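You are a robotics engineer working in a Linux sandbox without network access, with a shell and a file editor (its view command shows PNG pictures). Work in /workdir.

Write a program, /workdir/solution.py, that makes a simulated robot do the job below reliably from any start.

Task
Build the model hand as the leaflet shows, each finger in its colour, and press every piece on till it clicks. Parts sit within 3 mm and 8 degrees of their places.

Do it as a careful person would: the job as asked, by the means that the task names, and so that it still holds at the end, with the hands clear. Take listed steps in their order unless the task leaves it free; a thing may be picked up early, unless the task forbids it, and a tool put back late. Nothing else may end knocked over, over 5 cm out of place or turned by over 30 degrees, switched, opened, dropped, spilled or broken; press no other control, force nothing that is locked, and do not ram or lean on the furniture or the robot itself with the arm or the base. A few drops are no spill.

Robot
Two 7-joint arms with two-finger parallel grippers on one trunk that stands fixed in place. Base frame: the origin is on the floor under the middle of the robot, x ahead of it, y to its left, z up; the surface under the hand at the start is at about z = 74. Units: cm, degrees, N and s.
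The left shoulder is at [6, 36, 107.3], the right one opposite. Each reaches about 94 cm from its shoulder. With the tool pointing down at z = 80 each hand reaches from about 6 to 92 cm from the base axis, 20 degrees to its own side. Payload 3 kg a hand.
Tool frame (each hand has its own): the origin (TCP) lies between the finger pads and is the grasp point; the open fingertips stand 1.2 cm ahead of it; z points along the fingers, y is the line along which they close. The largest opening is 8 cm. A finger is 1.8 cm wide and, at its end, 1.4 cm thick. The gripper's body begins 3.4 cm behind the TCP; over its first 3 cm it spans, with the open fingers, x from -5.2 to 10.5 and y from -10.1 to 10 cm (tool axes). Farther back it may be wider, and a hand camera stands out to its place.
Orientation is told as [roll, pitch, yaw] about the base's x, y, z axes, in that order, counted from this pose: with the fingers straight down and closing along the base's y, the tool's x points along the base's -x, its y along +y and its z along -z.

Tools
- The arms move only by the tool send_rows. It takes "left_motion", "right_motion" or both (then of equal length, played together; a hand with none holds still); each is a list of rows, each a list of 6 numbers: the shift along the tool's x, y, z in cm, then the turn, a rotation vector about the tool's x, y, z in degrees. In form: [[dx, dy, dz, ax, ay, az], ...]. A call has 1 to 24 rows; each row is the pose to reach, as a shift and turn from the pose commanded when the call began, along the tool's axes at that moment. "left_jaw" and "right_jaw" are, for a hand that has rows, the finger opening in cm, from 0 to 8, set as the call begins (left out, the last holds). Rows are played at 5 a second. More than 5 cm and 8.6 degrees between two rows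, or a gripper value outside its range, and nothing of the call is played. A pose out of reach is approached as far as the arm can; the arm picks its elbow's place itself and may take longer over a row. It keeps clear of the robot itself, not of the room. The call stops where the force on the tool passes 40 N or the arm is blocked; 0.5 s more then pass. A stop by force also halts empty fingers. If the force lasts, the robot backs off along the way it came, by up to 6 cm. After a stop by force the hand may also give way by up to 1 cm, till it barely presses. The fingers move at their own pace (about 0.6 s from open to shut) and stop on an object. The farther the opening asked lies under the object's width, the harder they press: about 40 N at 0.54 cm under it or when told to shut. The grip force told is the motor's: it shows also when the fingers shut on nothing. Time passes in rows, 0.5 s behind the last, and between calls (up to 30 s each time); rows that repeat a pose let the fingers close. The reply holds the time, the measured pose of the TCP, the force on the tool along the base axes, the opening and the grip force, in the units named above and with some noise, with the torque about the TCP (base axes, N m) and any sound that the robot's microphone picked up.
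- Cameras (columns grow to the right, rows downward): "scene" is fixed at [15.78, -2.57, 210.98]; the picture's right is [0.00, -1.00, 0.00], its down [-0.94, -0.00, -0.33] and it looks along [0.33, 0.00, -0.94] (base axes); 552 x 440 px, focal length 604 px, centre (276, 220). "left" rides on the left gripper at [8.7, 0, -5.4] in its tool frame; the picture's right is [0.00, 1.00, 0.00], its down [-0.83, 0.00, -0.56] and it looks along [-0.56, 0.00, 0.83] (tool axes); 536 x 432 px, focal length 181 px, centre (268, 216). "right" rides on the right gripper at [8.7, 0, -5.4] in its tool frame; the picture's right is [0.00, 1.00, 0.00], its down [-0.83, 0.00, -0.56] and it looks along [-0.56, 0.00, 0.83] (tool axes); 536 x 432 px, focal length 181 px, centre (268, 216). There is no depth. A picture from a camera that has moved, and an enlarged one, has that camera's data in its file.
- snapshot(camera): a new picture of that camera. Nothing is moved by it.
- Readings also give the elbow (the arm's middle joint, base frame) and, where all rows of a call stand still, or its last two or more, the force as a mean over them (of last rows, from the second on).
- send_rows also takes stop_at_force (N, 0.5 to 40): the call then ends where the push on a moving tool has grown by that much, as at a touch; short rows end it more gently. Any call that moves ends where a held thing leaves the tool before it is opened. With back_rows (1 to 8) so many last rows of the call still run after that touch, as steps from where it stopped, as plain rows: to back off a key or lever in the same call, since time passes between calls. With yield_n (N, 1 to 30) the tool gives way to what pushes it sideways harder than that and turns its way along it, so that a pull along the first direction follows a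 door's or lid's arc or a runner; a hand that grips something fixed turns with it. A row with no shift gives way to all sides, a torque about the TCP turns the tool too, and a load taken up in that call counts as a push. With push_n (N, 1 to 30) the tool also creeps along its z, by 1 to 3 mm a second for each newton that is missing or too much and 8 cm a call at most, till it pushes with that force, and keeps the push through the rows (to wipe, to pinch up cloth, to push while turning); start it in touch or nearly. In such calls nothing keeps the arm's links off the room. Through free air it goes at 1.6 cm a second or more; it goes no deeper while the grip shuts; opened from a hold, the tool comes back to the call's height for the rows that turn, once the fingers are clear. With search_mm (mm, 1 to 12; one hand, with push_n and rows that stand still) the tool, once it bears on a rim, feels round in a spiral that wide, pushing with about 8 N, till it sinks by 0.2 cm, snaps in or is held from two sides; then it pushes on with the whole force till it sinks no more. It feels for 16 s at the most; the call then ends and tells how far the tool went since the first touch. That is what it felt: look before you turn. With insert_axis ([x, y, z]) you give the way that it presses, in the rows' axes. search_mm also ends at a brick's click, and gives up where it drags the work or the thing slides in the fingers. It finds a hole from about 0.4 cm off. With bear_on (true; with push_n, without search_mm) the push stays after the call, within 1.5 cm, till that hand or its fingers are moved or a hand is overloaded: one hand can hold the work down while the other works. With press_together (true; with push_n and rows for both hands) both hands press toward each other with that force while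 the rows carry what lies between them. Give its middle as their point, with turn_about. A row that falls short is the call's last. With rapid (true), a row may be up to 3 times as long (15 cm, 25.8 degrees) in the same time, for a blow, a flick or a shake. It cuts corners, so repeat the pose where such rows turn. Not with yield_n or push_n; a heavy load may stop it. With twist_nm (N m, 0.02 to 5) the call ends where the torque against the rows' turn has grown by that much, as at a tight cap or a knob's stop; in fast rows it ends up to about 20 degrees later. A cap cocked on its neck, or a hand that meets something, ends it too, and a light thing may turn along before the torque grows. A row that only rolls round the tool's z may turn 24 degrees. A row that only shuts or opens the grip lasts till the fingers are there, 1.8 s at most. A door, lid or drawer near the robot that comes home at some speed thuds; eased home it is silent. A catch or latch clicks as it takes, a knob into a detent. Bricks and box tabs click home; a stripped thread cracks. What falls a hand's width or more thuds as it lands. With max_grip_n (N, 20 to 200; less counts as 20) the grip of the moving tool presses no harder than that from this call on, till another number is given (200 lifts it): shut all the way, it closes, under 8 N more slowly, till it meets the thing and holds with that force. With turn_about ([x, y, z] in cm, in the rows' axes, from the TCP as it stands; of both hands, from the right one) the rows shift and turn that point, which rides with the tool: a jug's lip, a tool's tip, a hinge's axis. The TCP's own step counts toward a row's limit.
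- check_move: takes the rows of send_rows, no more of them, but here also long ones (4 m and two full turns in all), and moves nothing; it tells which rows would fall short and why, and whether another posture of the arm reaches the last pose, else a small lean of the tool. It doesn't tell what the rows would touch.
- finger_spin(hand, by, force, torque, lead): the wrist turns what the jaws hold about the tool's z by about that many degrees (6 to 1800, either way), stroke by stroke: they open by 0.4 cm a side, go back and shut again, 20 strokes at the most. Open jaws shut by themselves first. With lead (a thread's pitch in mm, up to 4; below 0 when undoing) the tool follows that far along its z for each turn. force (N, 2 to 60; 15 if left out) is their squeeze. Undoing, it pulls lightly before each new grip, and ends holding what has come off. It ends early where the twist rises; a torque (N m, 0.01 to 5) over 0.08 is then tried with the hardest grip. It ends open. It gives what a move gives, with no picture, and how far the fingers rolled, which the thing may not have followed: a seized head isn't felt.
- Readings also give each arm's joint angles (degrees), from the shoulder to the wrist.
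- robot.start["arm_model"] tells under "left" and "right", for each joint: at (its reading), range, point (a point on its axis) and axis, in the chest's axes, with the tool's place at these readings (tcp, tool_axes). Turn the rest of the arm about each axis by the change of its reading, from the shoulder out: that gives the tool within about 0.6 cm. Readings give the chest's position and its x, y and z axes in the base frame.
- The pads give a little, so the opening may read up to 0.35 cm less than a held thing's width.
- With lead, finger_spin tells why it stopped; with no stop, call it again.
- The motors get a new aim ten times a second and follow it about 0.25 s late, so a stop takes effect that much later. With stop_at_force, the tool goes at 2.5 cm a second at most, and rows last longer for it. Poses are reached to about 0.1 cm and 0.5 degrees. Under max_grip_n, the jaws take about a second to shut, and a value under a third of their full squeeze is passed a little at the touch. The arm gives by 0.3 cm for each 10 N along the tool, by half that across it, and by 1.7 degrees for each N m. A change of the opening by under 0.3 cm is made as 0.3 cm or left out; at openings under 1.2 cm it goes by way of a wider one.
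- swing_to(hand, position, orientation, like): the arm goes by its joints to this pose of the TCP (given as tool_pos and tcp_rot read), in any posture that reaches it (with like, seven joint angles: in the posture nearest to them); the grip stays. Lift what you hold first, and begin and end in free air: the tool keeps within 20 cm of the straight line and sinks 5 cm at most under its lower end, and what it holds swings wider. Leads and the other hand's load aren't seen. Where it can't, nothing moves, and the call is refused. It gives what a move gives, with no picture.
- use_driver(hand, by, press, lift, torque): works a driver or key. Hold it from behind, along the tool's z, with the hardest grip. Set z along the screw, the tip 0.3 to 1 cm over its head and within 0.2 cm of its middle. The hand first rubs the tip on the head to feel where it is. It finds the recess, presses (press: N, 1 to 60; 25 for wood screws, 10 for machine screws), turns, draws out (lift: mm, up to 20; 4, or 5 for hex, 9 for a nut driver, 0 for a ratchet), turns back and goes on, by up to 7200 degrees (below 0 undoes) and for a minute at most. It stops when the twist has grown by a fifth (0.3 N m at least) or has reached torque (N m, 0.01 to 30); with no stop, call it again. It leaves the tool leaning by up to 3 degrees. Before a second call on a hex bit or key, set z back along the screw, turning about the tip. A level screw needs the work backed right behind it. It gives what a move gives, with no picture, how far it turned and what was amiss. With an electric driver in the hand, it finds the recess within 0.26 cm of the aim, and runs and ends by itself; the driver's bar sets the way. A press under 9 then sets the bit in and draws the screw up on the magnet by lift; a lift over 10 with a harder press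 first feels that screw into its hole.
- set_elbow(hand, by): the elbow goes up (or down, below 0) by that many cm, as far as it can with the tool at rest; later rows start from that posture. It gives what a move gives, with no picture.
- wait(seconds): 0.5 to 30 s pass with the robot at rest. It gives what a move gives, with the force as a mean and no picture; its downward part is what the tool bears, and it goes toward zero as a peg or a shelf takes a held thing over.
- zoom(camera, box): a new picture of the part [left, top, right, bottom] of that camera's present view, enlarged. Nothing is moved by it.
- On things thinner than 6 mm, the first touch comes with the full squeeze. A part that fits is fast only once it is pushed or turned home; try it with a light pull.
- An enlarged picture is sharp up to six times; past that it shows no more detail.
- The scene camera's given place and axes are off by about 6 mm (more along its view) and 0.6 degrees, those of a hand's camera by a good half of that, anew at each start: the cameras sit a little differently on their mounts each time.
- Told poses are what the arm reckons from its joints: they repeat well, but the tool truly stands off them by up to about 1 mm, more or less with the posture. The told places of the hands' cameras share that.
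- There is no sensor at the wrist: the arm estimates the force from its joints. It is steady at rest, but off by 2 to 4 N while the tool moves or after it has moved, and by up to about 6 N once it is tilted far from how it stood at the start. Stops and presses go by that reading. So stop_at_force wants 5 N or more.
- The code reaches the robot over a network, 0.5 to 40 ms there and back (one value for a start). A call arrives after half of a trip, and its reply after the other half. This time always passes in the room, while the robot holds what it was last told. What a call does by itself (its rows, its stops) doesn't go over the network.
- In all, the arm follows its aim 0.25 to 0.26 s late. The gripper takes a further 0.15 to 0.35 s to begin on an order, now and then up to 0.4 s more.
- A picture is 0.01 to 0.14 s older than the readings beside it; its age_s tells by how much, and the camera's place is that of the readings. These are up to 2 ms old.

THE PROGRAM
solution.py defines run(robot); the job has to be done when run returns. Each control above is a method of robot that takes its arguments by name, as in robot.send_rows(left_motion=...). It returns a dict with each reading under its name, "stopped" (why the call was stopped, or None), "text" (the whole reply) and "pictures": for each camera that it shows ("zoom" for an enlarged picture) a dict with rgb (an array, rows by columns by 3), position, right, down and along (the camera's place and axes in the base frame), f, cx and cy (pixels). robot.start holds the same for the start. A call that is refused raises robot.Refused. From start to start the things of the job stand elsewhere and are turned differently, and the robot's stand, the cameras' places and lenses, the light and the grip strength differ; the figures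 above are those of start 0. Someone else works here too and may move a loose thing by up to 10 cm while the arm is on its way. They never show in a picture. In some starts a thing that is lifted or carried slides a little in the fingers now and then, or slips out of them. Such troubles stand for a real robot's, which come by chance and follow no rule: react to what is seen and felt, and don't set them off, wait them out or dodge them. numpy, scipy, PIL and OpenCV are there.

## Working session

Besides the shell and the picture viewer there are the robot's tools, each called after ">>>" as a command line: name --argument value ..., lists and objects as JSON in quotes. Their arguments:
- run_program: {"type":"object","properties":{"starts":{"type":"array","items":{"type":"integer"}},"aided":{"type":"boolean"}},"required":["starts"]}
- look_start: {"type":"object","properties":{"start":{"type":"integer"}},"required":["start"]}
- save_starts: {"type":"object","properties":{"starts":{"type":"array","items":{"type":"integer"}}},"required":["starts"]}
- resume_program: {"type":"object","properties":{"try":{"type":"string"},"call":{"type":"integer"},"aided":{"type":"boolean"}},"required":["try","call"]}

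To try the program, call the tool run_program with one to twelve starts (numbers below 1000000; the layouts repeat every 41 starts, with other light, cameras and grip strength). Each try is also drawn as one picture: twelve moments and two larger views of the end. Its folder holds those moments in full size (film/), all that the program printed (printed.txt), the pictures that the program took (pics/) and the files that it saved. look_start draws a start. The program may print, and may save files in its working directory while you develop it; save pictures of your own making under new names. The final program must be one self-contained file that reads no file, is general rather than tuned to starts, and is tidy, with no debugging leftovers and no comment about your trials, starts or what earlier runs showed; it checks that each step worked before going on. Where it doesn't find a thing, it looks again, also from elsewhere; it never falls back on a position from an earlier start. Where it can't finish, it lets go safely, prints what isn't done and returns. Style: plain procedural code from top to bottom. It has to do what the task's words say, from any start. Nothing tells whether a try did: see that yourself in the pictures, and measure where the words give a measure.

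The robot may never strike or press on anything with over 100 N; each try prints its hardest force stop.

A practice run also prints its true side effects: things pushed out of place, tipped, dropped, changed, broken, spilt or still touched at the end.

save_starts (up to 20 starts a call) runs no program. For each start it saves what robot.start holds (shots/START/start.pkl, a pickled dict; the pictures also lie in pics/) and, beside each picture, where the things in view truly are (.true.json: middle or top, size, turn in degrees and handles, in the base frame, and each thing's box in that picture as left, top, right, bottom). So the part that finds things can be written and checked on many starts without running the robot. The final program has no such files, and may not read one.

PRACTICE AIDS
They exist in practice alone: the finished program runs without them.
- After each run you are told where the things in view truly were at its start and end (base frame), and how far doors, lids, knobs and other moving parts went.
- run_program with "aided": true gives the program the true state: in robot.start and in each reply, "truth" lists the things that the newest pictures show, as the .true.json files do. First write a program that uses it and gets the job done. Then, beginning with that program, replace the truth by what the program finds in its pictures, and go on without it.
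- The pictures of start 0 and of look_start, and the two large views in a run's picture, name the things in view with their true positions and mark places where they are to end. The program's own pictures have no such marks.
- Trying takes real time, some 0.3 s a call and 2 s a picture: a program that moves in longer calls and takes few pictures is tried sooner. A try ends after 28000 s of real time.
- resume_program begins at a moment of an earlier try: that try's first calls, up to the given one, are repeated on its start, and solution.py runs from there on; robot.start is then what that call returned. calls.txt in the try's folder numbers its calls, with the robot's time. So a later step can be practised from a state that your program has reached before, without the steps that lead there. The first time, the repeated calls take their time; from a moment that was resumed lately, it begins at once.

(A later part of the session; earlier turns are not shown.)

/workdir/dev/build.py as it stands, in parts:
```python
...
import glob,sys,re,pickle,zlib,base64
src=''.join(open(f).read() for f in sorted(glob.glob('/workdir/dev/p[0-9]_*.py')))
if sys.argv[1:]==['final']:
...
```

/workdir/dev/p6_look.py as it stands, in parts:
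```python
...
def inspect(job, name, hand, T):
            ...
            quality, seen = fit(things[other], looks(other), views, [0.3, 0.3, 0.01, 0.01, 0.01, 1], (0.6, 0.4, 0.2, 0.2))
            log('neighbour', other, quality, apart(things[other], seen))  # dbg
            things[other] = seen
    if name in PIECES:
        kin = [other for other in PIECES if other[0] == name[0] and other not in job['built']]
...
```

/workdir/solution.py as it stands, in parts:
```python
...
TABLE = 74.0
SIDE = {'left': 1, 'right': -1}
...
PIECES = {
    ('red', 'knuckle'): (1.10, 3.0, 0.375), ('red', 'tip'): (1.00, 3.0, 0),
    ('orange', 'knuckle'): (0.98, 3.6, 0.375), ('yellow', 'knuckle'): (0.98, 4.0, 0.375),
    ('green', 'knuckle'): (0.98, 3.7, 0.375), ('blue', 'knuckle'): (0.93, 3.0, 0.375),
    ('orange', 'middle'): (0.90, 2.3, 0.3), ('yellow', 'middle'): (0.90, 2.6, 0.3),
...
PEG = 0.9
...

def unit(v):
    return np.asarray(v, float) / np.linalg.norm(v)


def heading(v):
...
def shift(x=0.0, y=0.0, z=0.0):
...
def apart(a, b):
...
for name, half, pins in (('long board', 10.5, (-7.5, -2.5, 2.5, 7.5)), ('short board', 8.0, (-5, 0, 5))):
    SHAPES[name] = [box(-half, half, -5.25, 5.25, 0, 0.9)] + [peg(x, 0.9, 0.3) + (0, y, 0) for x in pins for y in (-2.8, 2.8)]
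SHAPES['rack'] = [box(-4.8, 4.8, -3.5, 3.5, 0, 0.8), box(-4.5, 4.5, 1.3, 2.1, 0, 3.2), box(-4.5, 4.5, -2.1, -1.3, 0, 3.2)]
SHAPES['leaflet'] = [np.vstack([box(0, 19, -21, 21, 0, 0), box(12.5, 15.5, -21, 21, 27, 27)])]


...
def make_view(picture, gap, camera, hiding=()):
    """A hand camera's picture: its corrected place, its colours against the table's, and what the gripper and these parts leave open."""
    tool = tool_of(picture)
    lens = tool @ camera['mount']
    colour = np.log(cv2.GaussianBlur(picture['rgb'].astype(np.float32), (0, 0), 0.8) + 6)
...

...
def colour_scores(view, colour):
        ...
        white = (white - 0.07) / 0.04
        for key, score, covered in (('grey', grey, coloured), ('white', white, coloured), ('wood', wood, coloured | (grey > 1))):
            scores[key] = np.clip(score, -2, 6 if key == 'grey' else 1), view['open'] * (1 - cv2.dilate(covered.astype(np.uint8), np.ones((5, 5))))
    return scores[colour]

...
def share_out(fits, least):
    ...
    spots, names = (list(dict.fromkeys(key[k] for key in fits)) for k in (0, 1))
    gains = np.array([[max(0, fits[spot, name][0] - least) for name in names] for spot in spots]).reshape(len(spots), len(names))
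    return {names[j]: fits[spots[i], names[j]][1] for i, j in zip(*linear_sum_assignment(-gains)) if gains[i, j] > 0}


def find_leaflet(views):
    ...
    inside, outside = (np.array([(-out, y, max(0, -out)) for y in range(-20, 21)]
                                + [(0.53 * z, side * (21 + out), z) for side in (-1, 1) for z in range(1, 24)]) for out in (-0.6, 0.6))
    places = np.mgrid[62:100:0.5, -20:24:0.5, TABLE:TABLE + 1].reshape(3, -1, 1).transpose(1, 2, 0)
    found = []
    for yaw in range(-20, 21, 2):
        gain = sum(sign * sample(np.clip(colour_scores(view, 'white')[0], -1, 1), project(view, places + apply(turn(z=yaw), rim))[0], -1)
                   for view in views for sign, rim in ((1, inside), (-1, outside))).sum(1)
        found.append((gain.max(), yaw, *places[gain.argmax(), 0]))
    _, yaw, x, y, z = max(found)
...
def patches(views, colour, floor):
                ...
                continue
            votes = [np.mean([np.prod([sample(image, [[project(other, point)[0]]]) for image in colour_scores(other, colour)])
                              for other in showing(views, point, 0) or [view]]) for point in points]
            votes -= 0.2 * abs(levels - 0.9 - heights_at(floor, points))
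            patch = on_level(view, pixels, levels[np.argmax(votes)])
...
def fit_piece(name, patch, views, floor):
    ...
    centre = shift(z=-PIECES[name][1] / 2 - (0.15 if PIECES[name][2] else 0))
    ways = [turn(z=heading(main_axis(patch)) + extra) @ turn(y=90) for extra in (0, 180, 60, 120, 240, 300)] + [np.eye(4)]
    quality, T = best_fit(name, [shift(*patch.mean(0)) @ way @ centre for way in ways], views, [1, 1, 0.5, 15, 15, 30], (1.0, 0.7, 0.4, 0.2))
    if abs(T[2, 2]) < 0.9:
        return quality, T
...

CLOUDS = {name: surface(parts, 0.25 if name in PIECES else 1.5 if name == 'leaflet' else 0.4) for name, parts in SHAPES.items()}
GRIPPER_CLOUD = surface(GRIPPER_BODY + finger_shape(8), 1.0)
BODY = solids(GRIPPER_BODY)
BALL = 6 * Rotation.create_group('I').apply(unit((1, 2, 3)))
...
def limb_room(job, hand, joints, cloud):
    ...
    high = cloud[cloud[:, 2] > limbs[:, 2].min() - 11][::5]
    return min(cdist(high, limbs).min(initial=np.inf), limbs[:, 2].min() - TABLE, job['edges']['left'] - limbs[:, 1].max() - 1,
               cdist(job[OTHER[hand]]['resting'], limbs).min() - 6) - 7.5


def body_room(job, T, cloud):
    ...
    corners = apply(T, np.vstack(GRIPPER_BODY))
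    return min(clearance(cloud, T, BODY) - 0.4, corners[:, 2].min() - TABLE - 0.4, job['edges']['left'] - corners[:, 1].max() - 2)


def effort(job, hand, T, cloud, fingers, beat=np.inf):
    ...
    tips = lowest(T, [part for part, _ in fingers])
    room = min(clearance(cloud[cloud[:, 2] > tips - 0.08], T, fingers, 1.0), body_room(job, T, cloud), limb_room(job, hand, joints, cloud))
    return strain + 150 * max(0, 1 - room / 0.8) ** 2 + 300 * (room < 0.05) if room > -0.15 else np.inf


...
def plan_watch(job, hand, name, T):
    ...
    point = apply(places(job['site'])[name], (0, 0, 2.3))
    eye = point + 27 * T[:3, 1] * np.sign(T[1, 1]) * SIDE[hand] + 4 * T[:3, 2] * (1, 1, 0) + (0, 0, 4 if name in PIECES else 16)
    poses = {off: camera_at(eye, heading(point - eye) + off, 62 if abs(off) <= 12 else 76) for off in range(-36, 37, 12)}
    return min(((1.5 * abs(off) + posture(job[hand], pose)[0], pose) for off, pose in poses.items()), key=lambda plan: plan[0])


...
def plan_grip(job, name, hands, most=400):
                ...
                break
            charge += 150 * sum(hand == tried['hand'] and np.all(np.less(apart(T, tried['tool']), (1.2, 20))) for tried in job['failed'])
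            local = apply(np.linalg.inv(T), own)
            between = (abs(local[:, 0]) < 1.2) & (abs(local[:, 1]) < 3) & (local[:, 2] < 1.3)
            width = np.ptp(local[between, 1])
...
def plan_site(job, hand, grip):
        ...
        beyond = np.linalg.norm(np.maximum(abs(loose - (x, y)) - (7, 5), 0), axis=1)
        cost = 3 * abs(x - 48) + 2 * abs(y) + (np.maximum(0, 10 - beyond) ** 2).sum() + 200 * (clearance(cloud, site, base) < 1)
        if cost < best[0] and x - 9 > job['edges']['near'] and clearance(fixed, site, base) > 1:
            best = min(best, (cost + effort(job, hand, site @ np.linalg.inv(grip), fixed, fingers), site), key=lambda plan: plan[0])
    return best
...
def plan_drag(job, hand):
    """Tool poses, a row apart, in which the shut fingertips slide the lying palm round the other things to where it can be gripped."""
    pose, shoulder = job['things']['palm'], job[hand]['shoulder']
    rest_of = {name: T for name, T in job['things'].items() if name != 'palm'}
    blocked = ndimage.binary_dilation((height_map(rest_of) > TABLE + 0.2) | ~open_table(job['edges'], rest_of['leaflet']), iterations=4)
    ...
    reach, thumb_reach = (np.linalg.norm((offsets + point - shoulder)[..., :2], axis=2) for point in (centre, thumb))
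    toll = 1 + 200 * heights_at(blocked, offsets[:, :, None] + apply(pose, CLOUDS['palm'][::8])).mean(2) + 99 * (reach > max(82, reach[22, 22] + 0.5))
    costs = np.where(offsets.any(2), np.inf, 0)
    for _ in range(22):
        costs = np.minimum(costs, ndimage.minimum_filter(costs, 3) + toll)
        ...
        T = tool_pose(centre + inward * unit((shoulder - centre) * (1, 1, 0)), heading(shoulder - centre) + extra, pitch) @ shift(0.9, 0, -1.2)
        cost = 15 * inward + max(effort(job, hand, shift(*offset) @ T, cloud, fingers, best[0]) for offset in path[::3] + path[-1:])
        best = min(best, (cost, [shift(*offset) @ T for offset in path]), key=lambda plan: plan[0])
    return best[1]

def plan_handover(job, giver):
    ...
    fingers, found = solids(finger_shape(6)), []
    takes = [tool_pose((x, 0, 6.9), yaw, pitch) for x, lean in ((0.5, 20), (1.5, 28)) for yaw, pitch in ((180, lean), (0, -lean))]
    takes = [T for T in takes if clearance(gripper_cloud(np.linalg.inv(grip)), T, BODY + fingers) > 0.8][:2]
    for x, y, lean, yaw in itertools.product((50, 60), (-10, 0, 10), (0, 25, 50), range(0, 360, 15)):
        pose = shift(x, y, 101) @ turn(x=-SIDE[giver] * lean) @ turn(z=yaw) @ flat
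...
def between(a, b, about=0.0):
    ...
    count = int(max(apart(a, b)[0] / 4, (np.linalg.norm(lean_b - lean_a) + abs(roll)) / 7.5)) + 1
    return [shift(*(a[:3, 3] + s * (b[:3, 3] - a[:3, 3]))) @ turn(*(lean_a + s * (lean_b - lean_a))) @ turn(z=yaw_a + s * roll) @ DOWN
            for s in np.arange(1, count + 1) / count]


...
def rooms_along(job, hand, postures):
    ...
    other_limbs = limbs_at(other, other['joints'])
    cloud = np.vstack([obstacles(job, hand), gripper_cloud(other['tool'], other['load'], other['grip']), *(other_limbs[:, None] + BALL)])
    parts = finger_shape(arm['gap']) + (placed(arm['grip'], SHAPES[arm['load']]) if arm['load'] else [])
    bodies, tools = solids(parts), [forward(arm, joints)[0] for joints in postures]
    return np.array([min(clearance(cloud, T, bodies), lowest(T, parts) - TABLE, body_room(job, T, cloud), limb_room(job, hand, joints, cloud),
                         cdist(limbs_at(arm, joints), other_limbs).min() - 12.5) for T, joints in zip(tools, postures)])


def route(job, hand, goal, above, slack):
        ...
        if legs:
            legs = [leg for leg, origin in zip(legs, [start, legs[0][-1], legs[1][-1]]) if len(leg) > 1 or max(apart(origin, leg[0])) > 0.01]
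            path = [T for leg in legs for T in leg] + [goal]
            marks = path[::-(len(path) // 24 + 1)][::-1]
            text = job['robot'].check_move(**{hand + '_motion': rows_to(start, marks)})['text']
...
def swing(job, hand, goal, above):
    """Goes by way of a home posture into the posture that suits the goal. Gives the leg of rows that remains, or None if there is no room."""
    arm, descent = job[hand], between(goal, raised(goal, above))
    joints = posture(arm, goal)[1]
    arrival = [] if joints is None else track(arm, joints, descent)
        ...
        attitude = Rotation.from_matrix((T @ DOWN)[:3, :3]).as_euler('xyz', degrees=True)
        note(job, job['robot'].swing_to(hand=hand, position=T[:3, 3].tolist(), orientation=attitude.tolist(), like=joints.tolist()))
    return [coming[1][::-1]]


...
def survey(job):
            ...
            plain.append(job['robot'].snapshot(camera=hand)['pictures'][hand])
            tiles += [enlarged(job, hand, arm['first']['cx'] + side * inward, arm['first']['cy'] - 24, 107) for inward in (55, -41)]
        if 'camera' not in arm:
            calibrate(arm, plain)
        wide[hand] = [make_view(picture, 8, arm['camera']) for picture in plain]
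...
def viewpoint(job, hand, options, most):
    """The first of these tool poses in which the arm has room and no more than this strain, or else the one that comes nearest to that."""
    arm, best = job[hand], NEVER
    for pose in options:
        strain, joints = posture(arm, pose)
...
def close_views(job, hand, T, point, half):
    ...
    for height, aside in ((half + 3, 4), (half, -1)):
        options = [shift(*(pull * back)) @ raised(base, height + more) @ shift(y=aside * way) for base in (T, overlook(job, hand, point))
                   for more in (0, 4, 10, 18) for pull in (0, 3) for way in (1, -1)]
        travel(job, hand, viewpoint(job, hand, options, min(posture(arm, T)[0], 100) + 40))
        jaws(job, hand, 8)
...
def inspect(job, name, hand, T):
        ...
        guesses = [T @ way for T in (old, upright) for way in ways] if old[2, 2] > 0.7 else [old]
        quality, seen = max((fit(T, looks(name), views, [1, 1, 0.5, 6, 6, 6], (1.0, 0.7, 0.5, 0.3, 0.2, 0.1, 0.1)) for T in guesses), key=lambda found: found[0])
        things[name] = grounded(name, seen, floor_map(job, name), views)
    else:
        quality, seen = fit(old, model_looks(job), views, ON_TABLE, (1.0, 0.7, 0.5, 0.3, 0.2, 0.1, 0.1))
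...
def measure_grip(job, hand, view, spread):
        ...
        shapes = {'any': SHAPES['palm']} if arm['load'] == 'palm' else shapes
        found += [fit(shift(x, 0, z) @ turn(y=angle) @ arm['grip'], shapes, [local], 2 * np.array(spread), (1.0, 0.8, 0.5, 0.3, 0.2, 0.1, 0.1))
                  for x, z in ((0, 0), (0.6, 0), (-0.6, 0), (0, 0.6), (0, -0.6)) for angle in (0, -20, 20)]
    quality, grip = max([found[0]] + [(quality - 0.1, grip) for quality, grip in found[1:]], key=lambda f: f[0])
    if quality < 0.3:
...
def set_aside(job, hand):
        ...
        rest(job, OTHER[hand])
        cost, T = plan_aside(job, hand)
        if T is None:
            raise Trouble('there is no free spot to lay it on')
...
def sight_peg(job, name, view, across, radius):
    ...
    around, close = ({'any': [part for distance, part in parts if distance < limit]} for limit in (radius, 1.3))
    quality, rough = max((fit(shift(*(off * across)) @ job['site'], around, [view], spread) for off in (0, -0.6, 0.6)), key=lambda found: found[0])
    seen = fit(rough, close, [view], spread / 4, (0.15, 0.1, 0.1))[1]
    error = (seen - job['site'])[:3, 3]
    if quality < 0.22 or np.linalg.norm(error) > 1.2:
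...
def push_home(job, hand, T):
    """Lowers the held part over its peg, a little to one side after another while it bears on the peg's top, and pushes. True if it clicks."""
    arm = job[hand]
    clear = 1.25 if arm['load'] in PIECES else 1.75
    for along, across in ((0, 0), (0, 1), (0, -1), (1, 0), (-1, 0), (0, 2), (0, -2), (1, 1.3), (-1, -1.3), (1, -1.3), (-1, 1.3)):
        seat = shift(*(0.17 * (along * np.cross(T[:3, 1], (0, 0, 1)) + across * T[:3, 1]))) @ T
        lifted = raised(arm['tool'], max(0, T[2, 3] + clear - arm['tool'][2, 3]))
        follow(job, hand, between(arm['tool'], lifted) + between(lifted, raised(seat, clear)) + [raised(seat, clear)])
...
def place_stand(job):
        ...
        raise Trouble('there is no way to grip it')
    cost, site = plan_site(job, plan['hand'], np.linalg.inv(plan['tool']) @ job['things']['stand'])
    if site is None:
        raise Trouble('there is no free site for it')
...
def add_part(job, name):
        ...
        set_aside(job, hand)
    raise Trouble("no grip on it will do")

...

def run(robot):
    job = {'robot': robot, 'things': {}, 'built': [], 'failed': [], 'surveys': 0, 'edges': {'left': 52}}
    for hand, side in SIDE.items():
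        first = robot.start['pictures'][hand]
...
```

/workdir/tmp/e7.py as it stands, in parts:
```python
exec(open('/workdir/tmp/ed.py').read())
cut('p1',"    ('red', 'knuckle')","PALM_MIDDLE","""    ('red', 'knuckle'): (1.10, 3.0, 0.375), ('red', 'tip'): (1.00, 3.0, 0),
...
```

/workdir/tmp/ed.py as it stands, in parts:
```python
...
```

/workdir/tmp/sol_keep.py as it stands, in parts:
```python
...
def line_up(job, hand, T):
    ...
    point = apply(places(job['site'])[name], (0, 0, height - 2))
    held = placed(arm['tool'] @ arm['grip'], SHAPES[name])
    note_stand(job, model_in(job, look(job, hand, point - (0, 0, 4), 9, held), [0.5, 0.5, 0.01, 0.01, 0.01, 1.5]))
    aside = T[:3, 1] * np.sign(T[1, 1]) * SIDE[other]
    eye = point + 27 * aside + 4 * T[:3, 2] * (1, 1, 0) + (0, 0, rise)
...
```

```bash
cd /workdir; cp -r dev tmp/dev_bak_042; cp solution.py tmp/sol_042.py
cat > tmp/wrap.py <<'E'
import glob,re
N={}
def L(f,n,text): N.setdefault(f,{})[n]=text.strip('\n')
L('p1',149,"""
    SHAPES[name] = [box(-half, half, -5.25, 5.25, 0, 0.9)]
    SHAPES[name] += [peg(x, 0.9, 0.3) + (0, y, 0) for x in pins for y in (-2.8, 2.8)]""")
L('p1',150,"""
SHAPES['rack'] = [box(-4.8, 4.8, -3.5, 3.5, 0, 0.8), box(-4.5, 4.5, 1.3, 2.1, 0, 3.2),
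                  box(-4.5, 4.5, -2.1, -1.3, 0, 3.2)]""")
L('p2',47,'''
    """A hand camera's picture: its corrected place, its colours against the table's,
    and what the gripper and these parts leave open."""''')
L('p2',63,"""
        clear = cv2.distanceTransform(1 - silhouette(view, parts), cv2.DIST_L2, 3) > view['f'] / 40
        view['open'] = view['open'] * clear""")
L('p2',68,'''
    """Per pixel: its whiteness, and its coolness and brightness over the table round it, which sun and shade tint."""''')
L('p2',99,"""
        for key, score, covered in (('grey', grey, coloured), ('white', white, coloured),
                                    ('wood', wood, coloured | (grey > 1))):""")
L('p2',100,"""
            known = view['open'] * (1 - cv2.dilate(covered.astype(np.uint8), np.ones((5, 5))))
            scores[key] = np.clip(score, -2, 6 if key == 'grey' else 1), known""")
L('p2',126,'''
    """How far along each normal the colour ends, or for 'any' changes (pixels); how clearly; and whether it shows."""''')
L('p3',25,'''
    """The sharpest views of a thing of this size at this point; two from one place only if the first cuts it off."""''')
L('p3',66,"""
        corners = (part[:, 1::-1] - CORNER[::-1]) / CELL * 16
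        cv2.fillConvexPoly(mask, cv2.convexHull(corners.astype(np.int32)), 1, shift=4)""")
L('p3',93,'''
    """From fits {(spot, name): (quality, pose)}, each name's pose such that all go best with a spot of their own."""''')
L('p3',95,"""
    gains = np.array([[max(0, fits[spot, name][0] - least) for name in names] for spot in spots])
    gains = gains.reshape(len(spots), len(names))""")
L('p3',103,"""
                                + [(0.53 * z, side * (21 + out), z) for side in (-1, 1) for z in range(1, 24)])
                       for out in (-0.6, 0.6))""")
L('p3',107,"""
        gain = sum(sign * sample(np.clip(colour_scores(view, 'white')[0], -1, 1),
                                 project(view, places + apply(turn(z=yaw), rim))[0], -1)""")
L('p3',190,"""
            votes = [np.mean([np.prod([sample(image, [[project(other, point)[0]]])
                                       for image in colour_scores(other, colour)])""")
L('p3',202,"""
    ways = [turn(z=heading(main_axis(patch)) + extra) @ turn(y=90) for extra in (0, 180, 60, 120, 240, 300)]
    guesses = [shift(*patch.mean(0)) @ way @ centre for way in ways + [np.eye(4)]]""")
L('p3',203,"""
    quality, T = best_fit(name, guesses, views, [1, 1, 0.5, 15, 15, 30], (1.0, 0.7, 0.4, 0.2))""")
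L('p3',237,"""
                        covered = silhouette(view, placed(T, SHAPES[name]))
                        view['taken'] |= ndimage.binary_dilation(covered, iterations=3)""")
L('p3',242,'''
    """A part's measured pose, never below the table.
    Where it lies about flat on even ground, it is laid exactly so and fitted again."""''')
L('p3',250,"""
    even = np.mean(abs(under - ground) < 0.2) > 0.7
    if even and up[2] > np.cos(np.radians(lean)) and abs(centre[2] - half - ground) < play:""")
L('p4',21,'''
    """How awkward a posture is: twisted, stretched, folded, with the elbow far out, or near the end of a range."""''')
L('p4',30,"""
    side = arm['side']
    for link, angle, sign in zip(LINKS, joints, -np.array([side, -1, side, 1, side, 1, side])):""")
L('p4',38,'''
    """The postures that rows through these poses lead to, as the arm moves its joints the least.
    They end where it can't follow."""''')
L('p4',62,"""
        bend = ((span ** 2).sum(1, keepdims=True) - 32.66 ** 2 - 39.276 ** 2) / (2 * 32.66 * 39.276)
        q4 = np.radians(26.76) + np.arccos(bend)""")
L('p4',75,"""
                q2 = lean * np.arccos(z3[:, 2])
                found.append(np.c_[mirror * q1, q2, mirror * q3, q4, mirror * q5, q6, mirror * q7])""")
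L('p4',86,"""
    elbow = [points[3] + 4 * axes[3], points[3] - 4 * axes[3]]
    return np.vstack([forearm, bulge, *elbow, apply(T, [(0, 0, -23.5), (0, 0, -19)])])""")
L('p4',106,"""
CLOUDS = {name: surface(parts, 0.25 if name in PIECES else 1.5 if name == 'leaflet' else 0.4)
          for name, parts in SHAPES.items()}""")
L('p4',146,'''
    """The room round the arm in this posture, less what its rough shape may be off by.
    It also keeps out of the other arm's resting place."""''')
L('p4',149,"""
    return min(cdist(high, limbs).min(initial=np.inf), limbs[:, 2].min() - TABLE,
               job['edges']['left'] - limbs[:, 1].max() - 1,""")
L('p4',156,"""
    return min(clearance(cloud, T, BODY) - 0.4, corners[:, 2].min() - TABLE - 0.4,
               job['edges']['left'] - corners[:, 1].max() - 2)""")
L('p4',160,'''
    """The arm's strain at this tool pose plus a charge for little room; inf if it can't be done or can't beat that."""''')
L('p4',165,"""
    room = min(clearance(cloud[cloud[:, 2] > tips - 0.08], T, fingers, 1.0), body_room(job, T, cloud),
               limb_room(job, hand, joints, cloud))""")
L('p4',188,'''
    """Where this hand's camera looks along the closing line of the other, as that seats a part at the pose T.
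    Gives (effort, pose)."""''')
L('p4',190,"""
    eye = point + 27 * T[:3, 1] * np.sign(T[1, 1]) * SIDE[hand] + 4 * T[:3, 2] * (1, 1, 0)
    eye[2] += 4 if name in PIECES else 16""")
L('p4',191,"""
    poses = {off: camera_at(eye, heading(point - eye) + off, 62 if abs(off) <= 12 else 76)
             for off in range(-36, 37, 12)}""")
L('p4',217,'''
    """Tool poses with the pads' middle over this point and the fingertips just above the table or a board.
    Each comes with the depth of its bite."""''')
L('p4',220,"""
    bites = {level: point[2] - TABLE - level for level in (0, 0.9, 1.8, 3.2)}
    return [(raised(T, level), bite) for level, bite in bites.items() if 0.55 < bite < 2.1]""")
L('p4',224,'''
    """Ways to take a piece, across it, askew or by its ends: (charge, tool pose), with charges up to the most."""''')
L('p4',231,"""
            overall = length + PEG * bool(peg_radius) * (askew > 45)
            centre = np.clip(length - PEG, 1.4, 2.2) if askew == 0 else overall / 2""")
L('p4',241,"""
        spots = [(0, 6.7), (-1.5, 6.7), (1.5, 6.7), (0, 7.2), (-3.6, 6.7), (3.6, 6.2)]
        for (x, z), yaw, pitch in itertools.product(spots, (0, 180), range(-60, 61, 15)):""")
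L('p4',243,"""
                charge = 10 * abs(x) + abs(pitch) / 2 + 30 * abs(z - 6.7) + 5 * abs(askew)
                yield charge, pose @ tool_pose((x, 0, z), yaw + askew, pitch)""")
L('p4',263,"""
    ways = piece_grips(name, pose, most) if name in PIECES else {'stand': stand_grips, 'palm': palm_grips}[name](pose)""")
L('p4',267,"""
    hands = [hand for hand in hands if SIDE[hand] * pose[1, 3] > -18]
    for hand in sorted(hands, key=lambda hand: -SIDE[hand] * pose[1, 3]):""")
L('p4',272,"""
            charge += 150 * sum(hand == tried['hand'] and np.all(np.less(apart(T, tried['tool']), (1.2, 20)))
                                for tried in job['failed'])""")
L('p4',284,"""
                        seating = plan_seat(job, hand, name, np.linalg.inv(T) @ pose)[0]
                        cost += np.interp(seating, (40, 90, 140), (0, 50, REGRIP + 20))""")
L('p4',296,'''
    """Where to build: near the robot, the thumb toward it, as far from other things as can be: (effort, pose)."""''')
L('p4',305,"""
        cost = 3 * abs(x - 48) + 2 * abs(y) + (np.maximum(0, 10 - beyond) ** 2).sum()
        cost += 200 * (clearance(cloud, site, base) < 1)""")
L('p4',344,'''
    """Tool poses, a row apart, in which the shut fingertips slide the lying palm
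    round the other things to where it can be gripped."""''')
L('p4',347,"""
    blocked = (height_map(rest_of) > TABLE + 0.2) | ~open_table(job['edges'], rest_of['leaflet'])
    blocked = ndimage.binary_dilation(blocked, iterations=4)""")
L('p4',351,"""
    toll = 1 + 200 * heights_at(blocked, offsets[:, :, None] + apply(pose, CLOUDS['palm'][::8])).mean(2)
    toll += 99 * (reach > max(82, reach[22, 22] + 0.5))""")
L('p4',357,"""
    grips = {cell: plan_grip(with_things(job, {'palm': shift(*offsets[cell]) @ pose}), 'palm', [hand])[0]
             for cell in goals}
    cell = min(goals, key=lambda cell: charges[cell] + min(600, grips[cell]) / 4)""")
L('p4',361,"""
        steps = np.where(near, costs + np.linalg.norm(offsets, axis=2) / 100, np.inf)
        cell = np.unravel_index(np.argmin(steps), costs.shape)""")
L('p4',365,"""
        spot = centre + inward * unit((shoulder - centre) * (1, 1, 0))
        T = tool_pose(spot, heading(shoulder - centre) + extra, pitch) @ shift(0.9, 0, -1.2)""")
L('p4',366,"""
        cost = 15 * inward + max(effort(job, hand, shift(*offset) @ T, cloud, fingers, best[0])
                                 for offset in path[::3] + path[-1:])""")
L('p4',378,"""
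    takes = [tool_pose((x, 0, 6.9), yaw, pitch)
             for x, lean in ((0.5, 20), (1.5, 28)) for yaw, pitch in ((180, lean), (0, -lean))]""")
L('p5',40,"""
    return [shift(*(a[:3, 3] + s * (b[:3, 3] - a[:3, 3])))
            @ turn(*(lean_a + s * (lean_b - lean_a))) @ turn(z=yaw_a + s * roll) @ DOWN""")
L('p5',92,"""
    cloud = np.vstack([obstacles(job, hand), gripper_cloud(other['tool'], other['load'], other['grip']),
                       *(other_limbs[:, None] + BALL)])""")
L('p5',95,"""
    return np.array([min(clearance(cloud, T, bodies), lowest(T, parts) - TABLE,
                         body_room(job, T, cloud), limb_room(job, hand, joints, cloud),""")
L('p5',120,"""
            legs = [leg for leg, origin in zip(legs, [start, legs[0][-1], legs[1][-1]])
                    if len(leg) > 1 or max(apart(origin, leg[0])) > 0.01]""")
L('p5',152,'''
    """Goes by way of a home posture into the posture that suits the goal.
    Gives the leg of rows that remains, or None if there is no room."""''')
L('p5',159,"""
            leaving = way_home(job, hand, arm['tool'], arm['joints'], home)
            coming = way_home(job, hand, descent[-1], arrival[-1], home)""")
L('p5',169,"""
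        note(job, job['robot'].swing_to(hand=hand, position=T[:3, 3].tolist(), orientation=attitude.tolist(),
                                        like=joints.tolist()))""")
L('p5',175,'''
    """Takes the tool clear of everything to so far above the goal; where rows won't do, the arm changes its posture."""''')
L('p6',27,'''
    """Finds the camera's mount and the table's colour in it from plain pictures, the first mostly of the table."""''')
L('p6',28,"""
    nominal = {'mount': MOUNT, 'table': np.zeros(2, np.float32)}
    views = [make_view(picture, 8, nominal) for picture in pictures + [arm['first']]]""")
L('p6',45,"""
    built = [part for name in job['built'] for part in placed(things[name], SHAPES[name])]
    return placed(things['stand'], STUMP) + built""")
L('p6',75,"""
            tiles += [enlarged(job, hand, arm['first']['cx'] + side * inward, arm['first']['cy'] - 24, 107)
                      for inward in (55, -41)]""")
L('p6',120,'''
    """The first of these tool poses in which the arm has room and no more than this strain,
    or else the one that comes nearest to that."""''')
L('p6',139,"""
        options = [shift(*(pull * back)) @ raised(base, height + more) @ shift(y=aside * way)
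                   for base in (T, overlook(job, hand, point))""")
L('p6',156,"""
            spread = [0.3, 0.3, 0.01, 0.01, 0.01, 1]
            things[other] = fit(things[other], looks(other), views, spread, (0.6, 0.4, 0.2, 0.2))[1]""")
L('p6',176,"""
        quality, seen = max((fit(T, looks(name), views, [1, 1, 0.5, 6, 6, 6], (1.0, 0.7, 0.5, 0.3, 0.2, 0.1, 0.1))
                             for T in guesses), key=lambda found: found[0])""")
L('p6',222,"""
        found += [fit(shift(x, 0, z) @ turn(y=angle) @ arm['grip'], shapes, [local], 2 * np.array(spread),
                      (1.0, 0.8, 0.5, 0.3, 0.2, 0.1, 0.1))""")
L('p7',113,'''
    """Passes the palm from the hand that holds its thumb to the other, which takes it by its faces.
    Gives the hand that has it then."""''')
L('p7',141,'''
    """Corrects the stand's place along a level direction across this view, by the outline round the place of a part.''')
L('p7',147,"""
    quality, rough = max((fit(shift(*(off * across)) @ job['site'], around, [view], spread) for off in (0, -0.6, 0.6)),
                         key=lambda found: found[0])""")
L('p7',166,"""
    held = placed(arm['tool'] @ arm['grip'], SHAPES[name])
    sight_peg(job, name, look(job, hand, point - (0, 0, 3), half, held), T[:3, 1], half)""")
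L('p7',173,"""
        fingers = placed(arm['tool'], finger_shape(arm['gap'] - 0.2, 0.1))
        near_finger = min(fingers, key=lambda part: np.linalg.norm(part.mean(0) - eye))""")
L('p7',174,"""
        view = look(job, other, point, half, [near_finger])
        view = sight_peg(job, name, view, unit(np.cross(point - eye, (0, 0, 1))), 0.75 * half)""")
L('p7',187,'''
    """Lowers the held part over its peg, a little to one side after another while it bears on the peg's top,
    and pushes. True if it clicks."""''')
L('p7',190,"""
    for along, across in ((0, 0), (0, 1), (0, -1), (1, 0), (-1, 0), (0, 2), (0, -2),
                          (1, 1.3), (-1, -1.3), (1, -1.3), (-1, 1.3)):""")
L('p7',194,"""
        descent = [raised(seat, height) for height in np.arange(clear - 0.2, -0.7, -0.2)]
        heard = send(job, hand, descent, stop_at_force=12)['text']""")
L('p7',208,'''
    """Takes a tool that bears down on a piece level to over the pose T.
    Pressing bends the arm sideways, and the model's joints have play."""''')
L('p7',216,'''
    """Presses the held part into its place till it clicks; False if with this grip that takes over the most effort."""''')
L('p7',243,"""
            in_the_way = covered or plan_grip(future, name, SIDE)[0] > 400
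            if in_the_way and plan_grip(job, name, SIDE)[0] < (np.inf if covered else 400):""")
L('p7',279,"""
    plans = [(*plan_seat(job, hand, name, grip), hand) for hand in SIDE for grip in grips]
    cost, T, hand = min(plans, key=lambda plan: plan[0])""")
for f,ed in N.items():
    path=glob.glob(f'/workdir/dev/{f}_*.py')[0]
    lines=open(path).read().split('\n')
    for n,t in ed.items():
        assert len(lines[n-1])>120,(f,n)
        lines[n-1]=t
    open(path,'w').write('\n'.join(lines))
for path in glob.glob('/workdir/dev/p[0-9]_*.py'):
    s=open(path).read()
    s=re.sub(r'key=lambda (\w+): \1\[0\]\)','key=rating)',s)
    open(path,'w').write(s)
exec(open('/workdir/tmp/ed.py').read())
rep('p6',"""            log('neighbour', other, quality, apart(things[other], seen))  # dbg
            things[other] = seen
""","")
rep('p1',"def unit(v):",'''def rating(pair):
    """Fits and plans come as (rating, result), rated by a fit's quality or a plan's effort."""
    return pair[0]


def unit(v):''')
rep('p7',"        cost, T = plan_aside(job, hand)\n        log('aside', job[hand]['load'], cost,","        T = plan_aside(job, hand)[1]\n        log('aside', job[hand]['load'],")
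rep('p7',"    cost, site = plan_site(job, plan['hand'], np.linalg.inv(plan['tool']) @ job['things']['stand'])\n    log('site', cost,","    site = plan_site(job, plan['hand'], np.linalg.inv(plan['tool']) @ job['things']['stand'])[1]\n    log('site',")
rep('p7','''raise Trouble("no grip on it will do")''',"""raise Trouble('no grip on it will do')""")
rep('p7',"def run(robot):\n",'def run(robot):\n    """Goes through the leaflet\'s steps, then empties the hands, takes them clear and tells what is left undone."""\n')
E
python tmp/wrap.py; python dev/build.py final; awk 'length>120' solution.py; python tmp/unused.py | grep -v "no doc"; grep -n "key=" solution.py | grep -v rating; grep -n "rating" solution.py | wc -l; sed -n 1,30p tmp/fake.py; cat tmp/all.sh
```

```text
1879 lines
unused def run
429:    for view in sorted(views, key=lambda v: np.linalg.norm(point - v['eye']) / v['f']):
491:    rough = sorted((fit(T, looks(name), views[:2], spread, reaches) for T in guesses), key=lambda found: -found[0])
546:        best = max(names, key=lambda name: fits[spot, name][0])
583:    for view in sorted(views, key=lambda v: (v['eye'][2] - TABLE) / v['f']):
897:    for yaw in [spin] if name == 'palm' else sorted(range(-180, 180, 6), key=lambda yaw: abs(wrap(2 * yaw))):
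963:    for hand in sorted(hands, key=lambda hand: -SIDE[hand] * pose[1, 3]):
1061:    cell = min(goals, key=lambda cell: charges[cell] + min(600, grips[cell]) / 4)
1124:        rows.append(np.r_[step[:3, 3], min(near, far, key=lambda way: np.linalg.norm(way - rows[-1][3:]))])
1700:        near_finger = min(fingers, key=lambda part: np.linalg.norm(part.mean(0) - eye))
20
"""Kinematic stand-in: python tmp/fake.py L... ; perception is replaced by the true poses."""
exec(open('/workdir/dev/lib.py').read())
import traceback,copy
VERB=int(os.environ.get('V',0)); SEED=int(os.environ.get('SEED',0)); STOP=int(os.environ.get('STOP',17))
def fmt(a):
    if isinstance(a,(float,np.floating)): return '%.2f'%a
    if isinstance(a,(list,tuple)): return '('+' '.join(map(fmt,a))+')'
    return str(a).replace('\n',' ')
OUT=[]
def log(*a):
    if VERB>1 or VERB and a[0] not in('send','swung','route','lowered','pressed','picked') or VERB and a[0]=='route' and a[5]==0: print('   ',' '.join(map(fmt,a))[:300],flush=True)
    if a[0]=='plan': W.last=a
    if a[0]=='nudge':
        W.last=('',None,0)
        if a[5]>100: W.ev.append('NUDGE%.0f'%a[5])
    if a[0]=='swing': W.ev.append('sw'+('L' if W.held[a[1]] else '')+('' if a[2]>1.4 else '%.1f'%a[2]))
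    if a[0] in('aside','drag','handover'): W.ev.append(a[0]+('(%s %.0f)'%(short(a[1]),a[2]) if a[0]=='aside' else ''))
    if a[0]=='picked' and W.last[2]>330: W.ev.append('cost%.0f'%W.last[2])
    if a[0]=='seat' and 100<a[2]<1e9: W.ev.append('SEAT%.0f'%a[2])
    if a[0]=='site': W.ev.append('site%s'%a[2])
    if a[0]=='TROUBLE': W.ev.append('TROUBLE[%s]'%a[2])
def keep(*a): pass
def show(*a): return ''
def extra(r): return ''
def surveyed(job): pass
def recorder(r): return r
def resumed(job): W.job=job; return job
def steps_left(job,steps): return steps[:STOP]
def checkpoint(job,steps):
    done=(['stand','palm',*PIECES,'last check'])[min(STOP,17)-len(steps)-1]
#!/bin/bash
# all.sh out L... : the stand-in on these layouts, two at a time
export OMP_NUM_THREADS=1 OPENBLAS_NUM_THREADS=1
out=$1; shift; rm -rf /workdir/tmp/snap; mkdir -p /workdir/tmp/snap; cp /workdir/dev/p[0-9]_*.py /workdir/tmp/snap/
printf '%s\n' "$@" | SRC=/workdir/tmp/snap xargs -P 2 -n 1 python /workdir/tmp/fake.py > /workdir/tmp/$out 2>&1
sort -n -o /workdir/tmp/$out /workdir/tmp/$out
```

```bash
cd /workdir; sed -i "s/('(%s %.0f)'%(short(a\[1\]),a\[2\]) if a\[0\]=='aside'/('(%s)'%short(a[1]) if a[0]=='aside'/; s/'site%s'%a\[2\]/'site%s'%a[1]/" tmp/fake.py; time SEED=3 bash tmp/all.sh o6.txt 12 21 25 3; cut -c1-400 tmp/o6.txt; python dev/build.py final
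```

```text
3 built 15 68s | stand:site[39.  0.] | palm:drag,handover | rt:sw,aside(rt) | ok:sw,aside(ok) | yk:aside(yk) | gk:sw | om:sw | ym:sw | gm:sw,sw | bm:cost437,aside(bm) | ot:sw,aside(ot) | gt:sw | bt:sw | last check:NUDGE141,NUDGE139
12 built 15 47s | stand:site[48.  0.] | palm:drag,handover | rt:aside(rt) | ok:sw | yk:sw,sw,aside(yk) | gt:sw | bt:sw | last check:sw
21 built 15 69s | stand:site[39.  0.] | palm:drag,handover | rt:sw | yk:cost341,aside(yk) | om:aside(om) | ym:aside(ym) | gm:sw,aside(gm) | ot:sw,aside(ot) | bt:sw | last check:NUDGE141,NUDGE139
25 built 15 62s | stand:site[ 48. -10.] | palm:handover | yk:aside(yk) | gk:aside(gk),sw | om:cost394,aside(om) | ym:SEAT107 | bm:sw | yt:sw,swL
1879 lines
real	2m18.934s
user	4m7.170s
sys	0m0.425s
```

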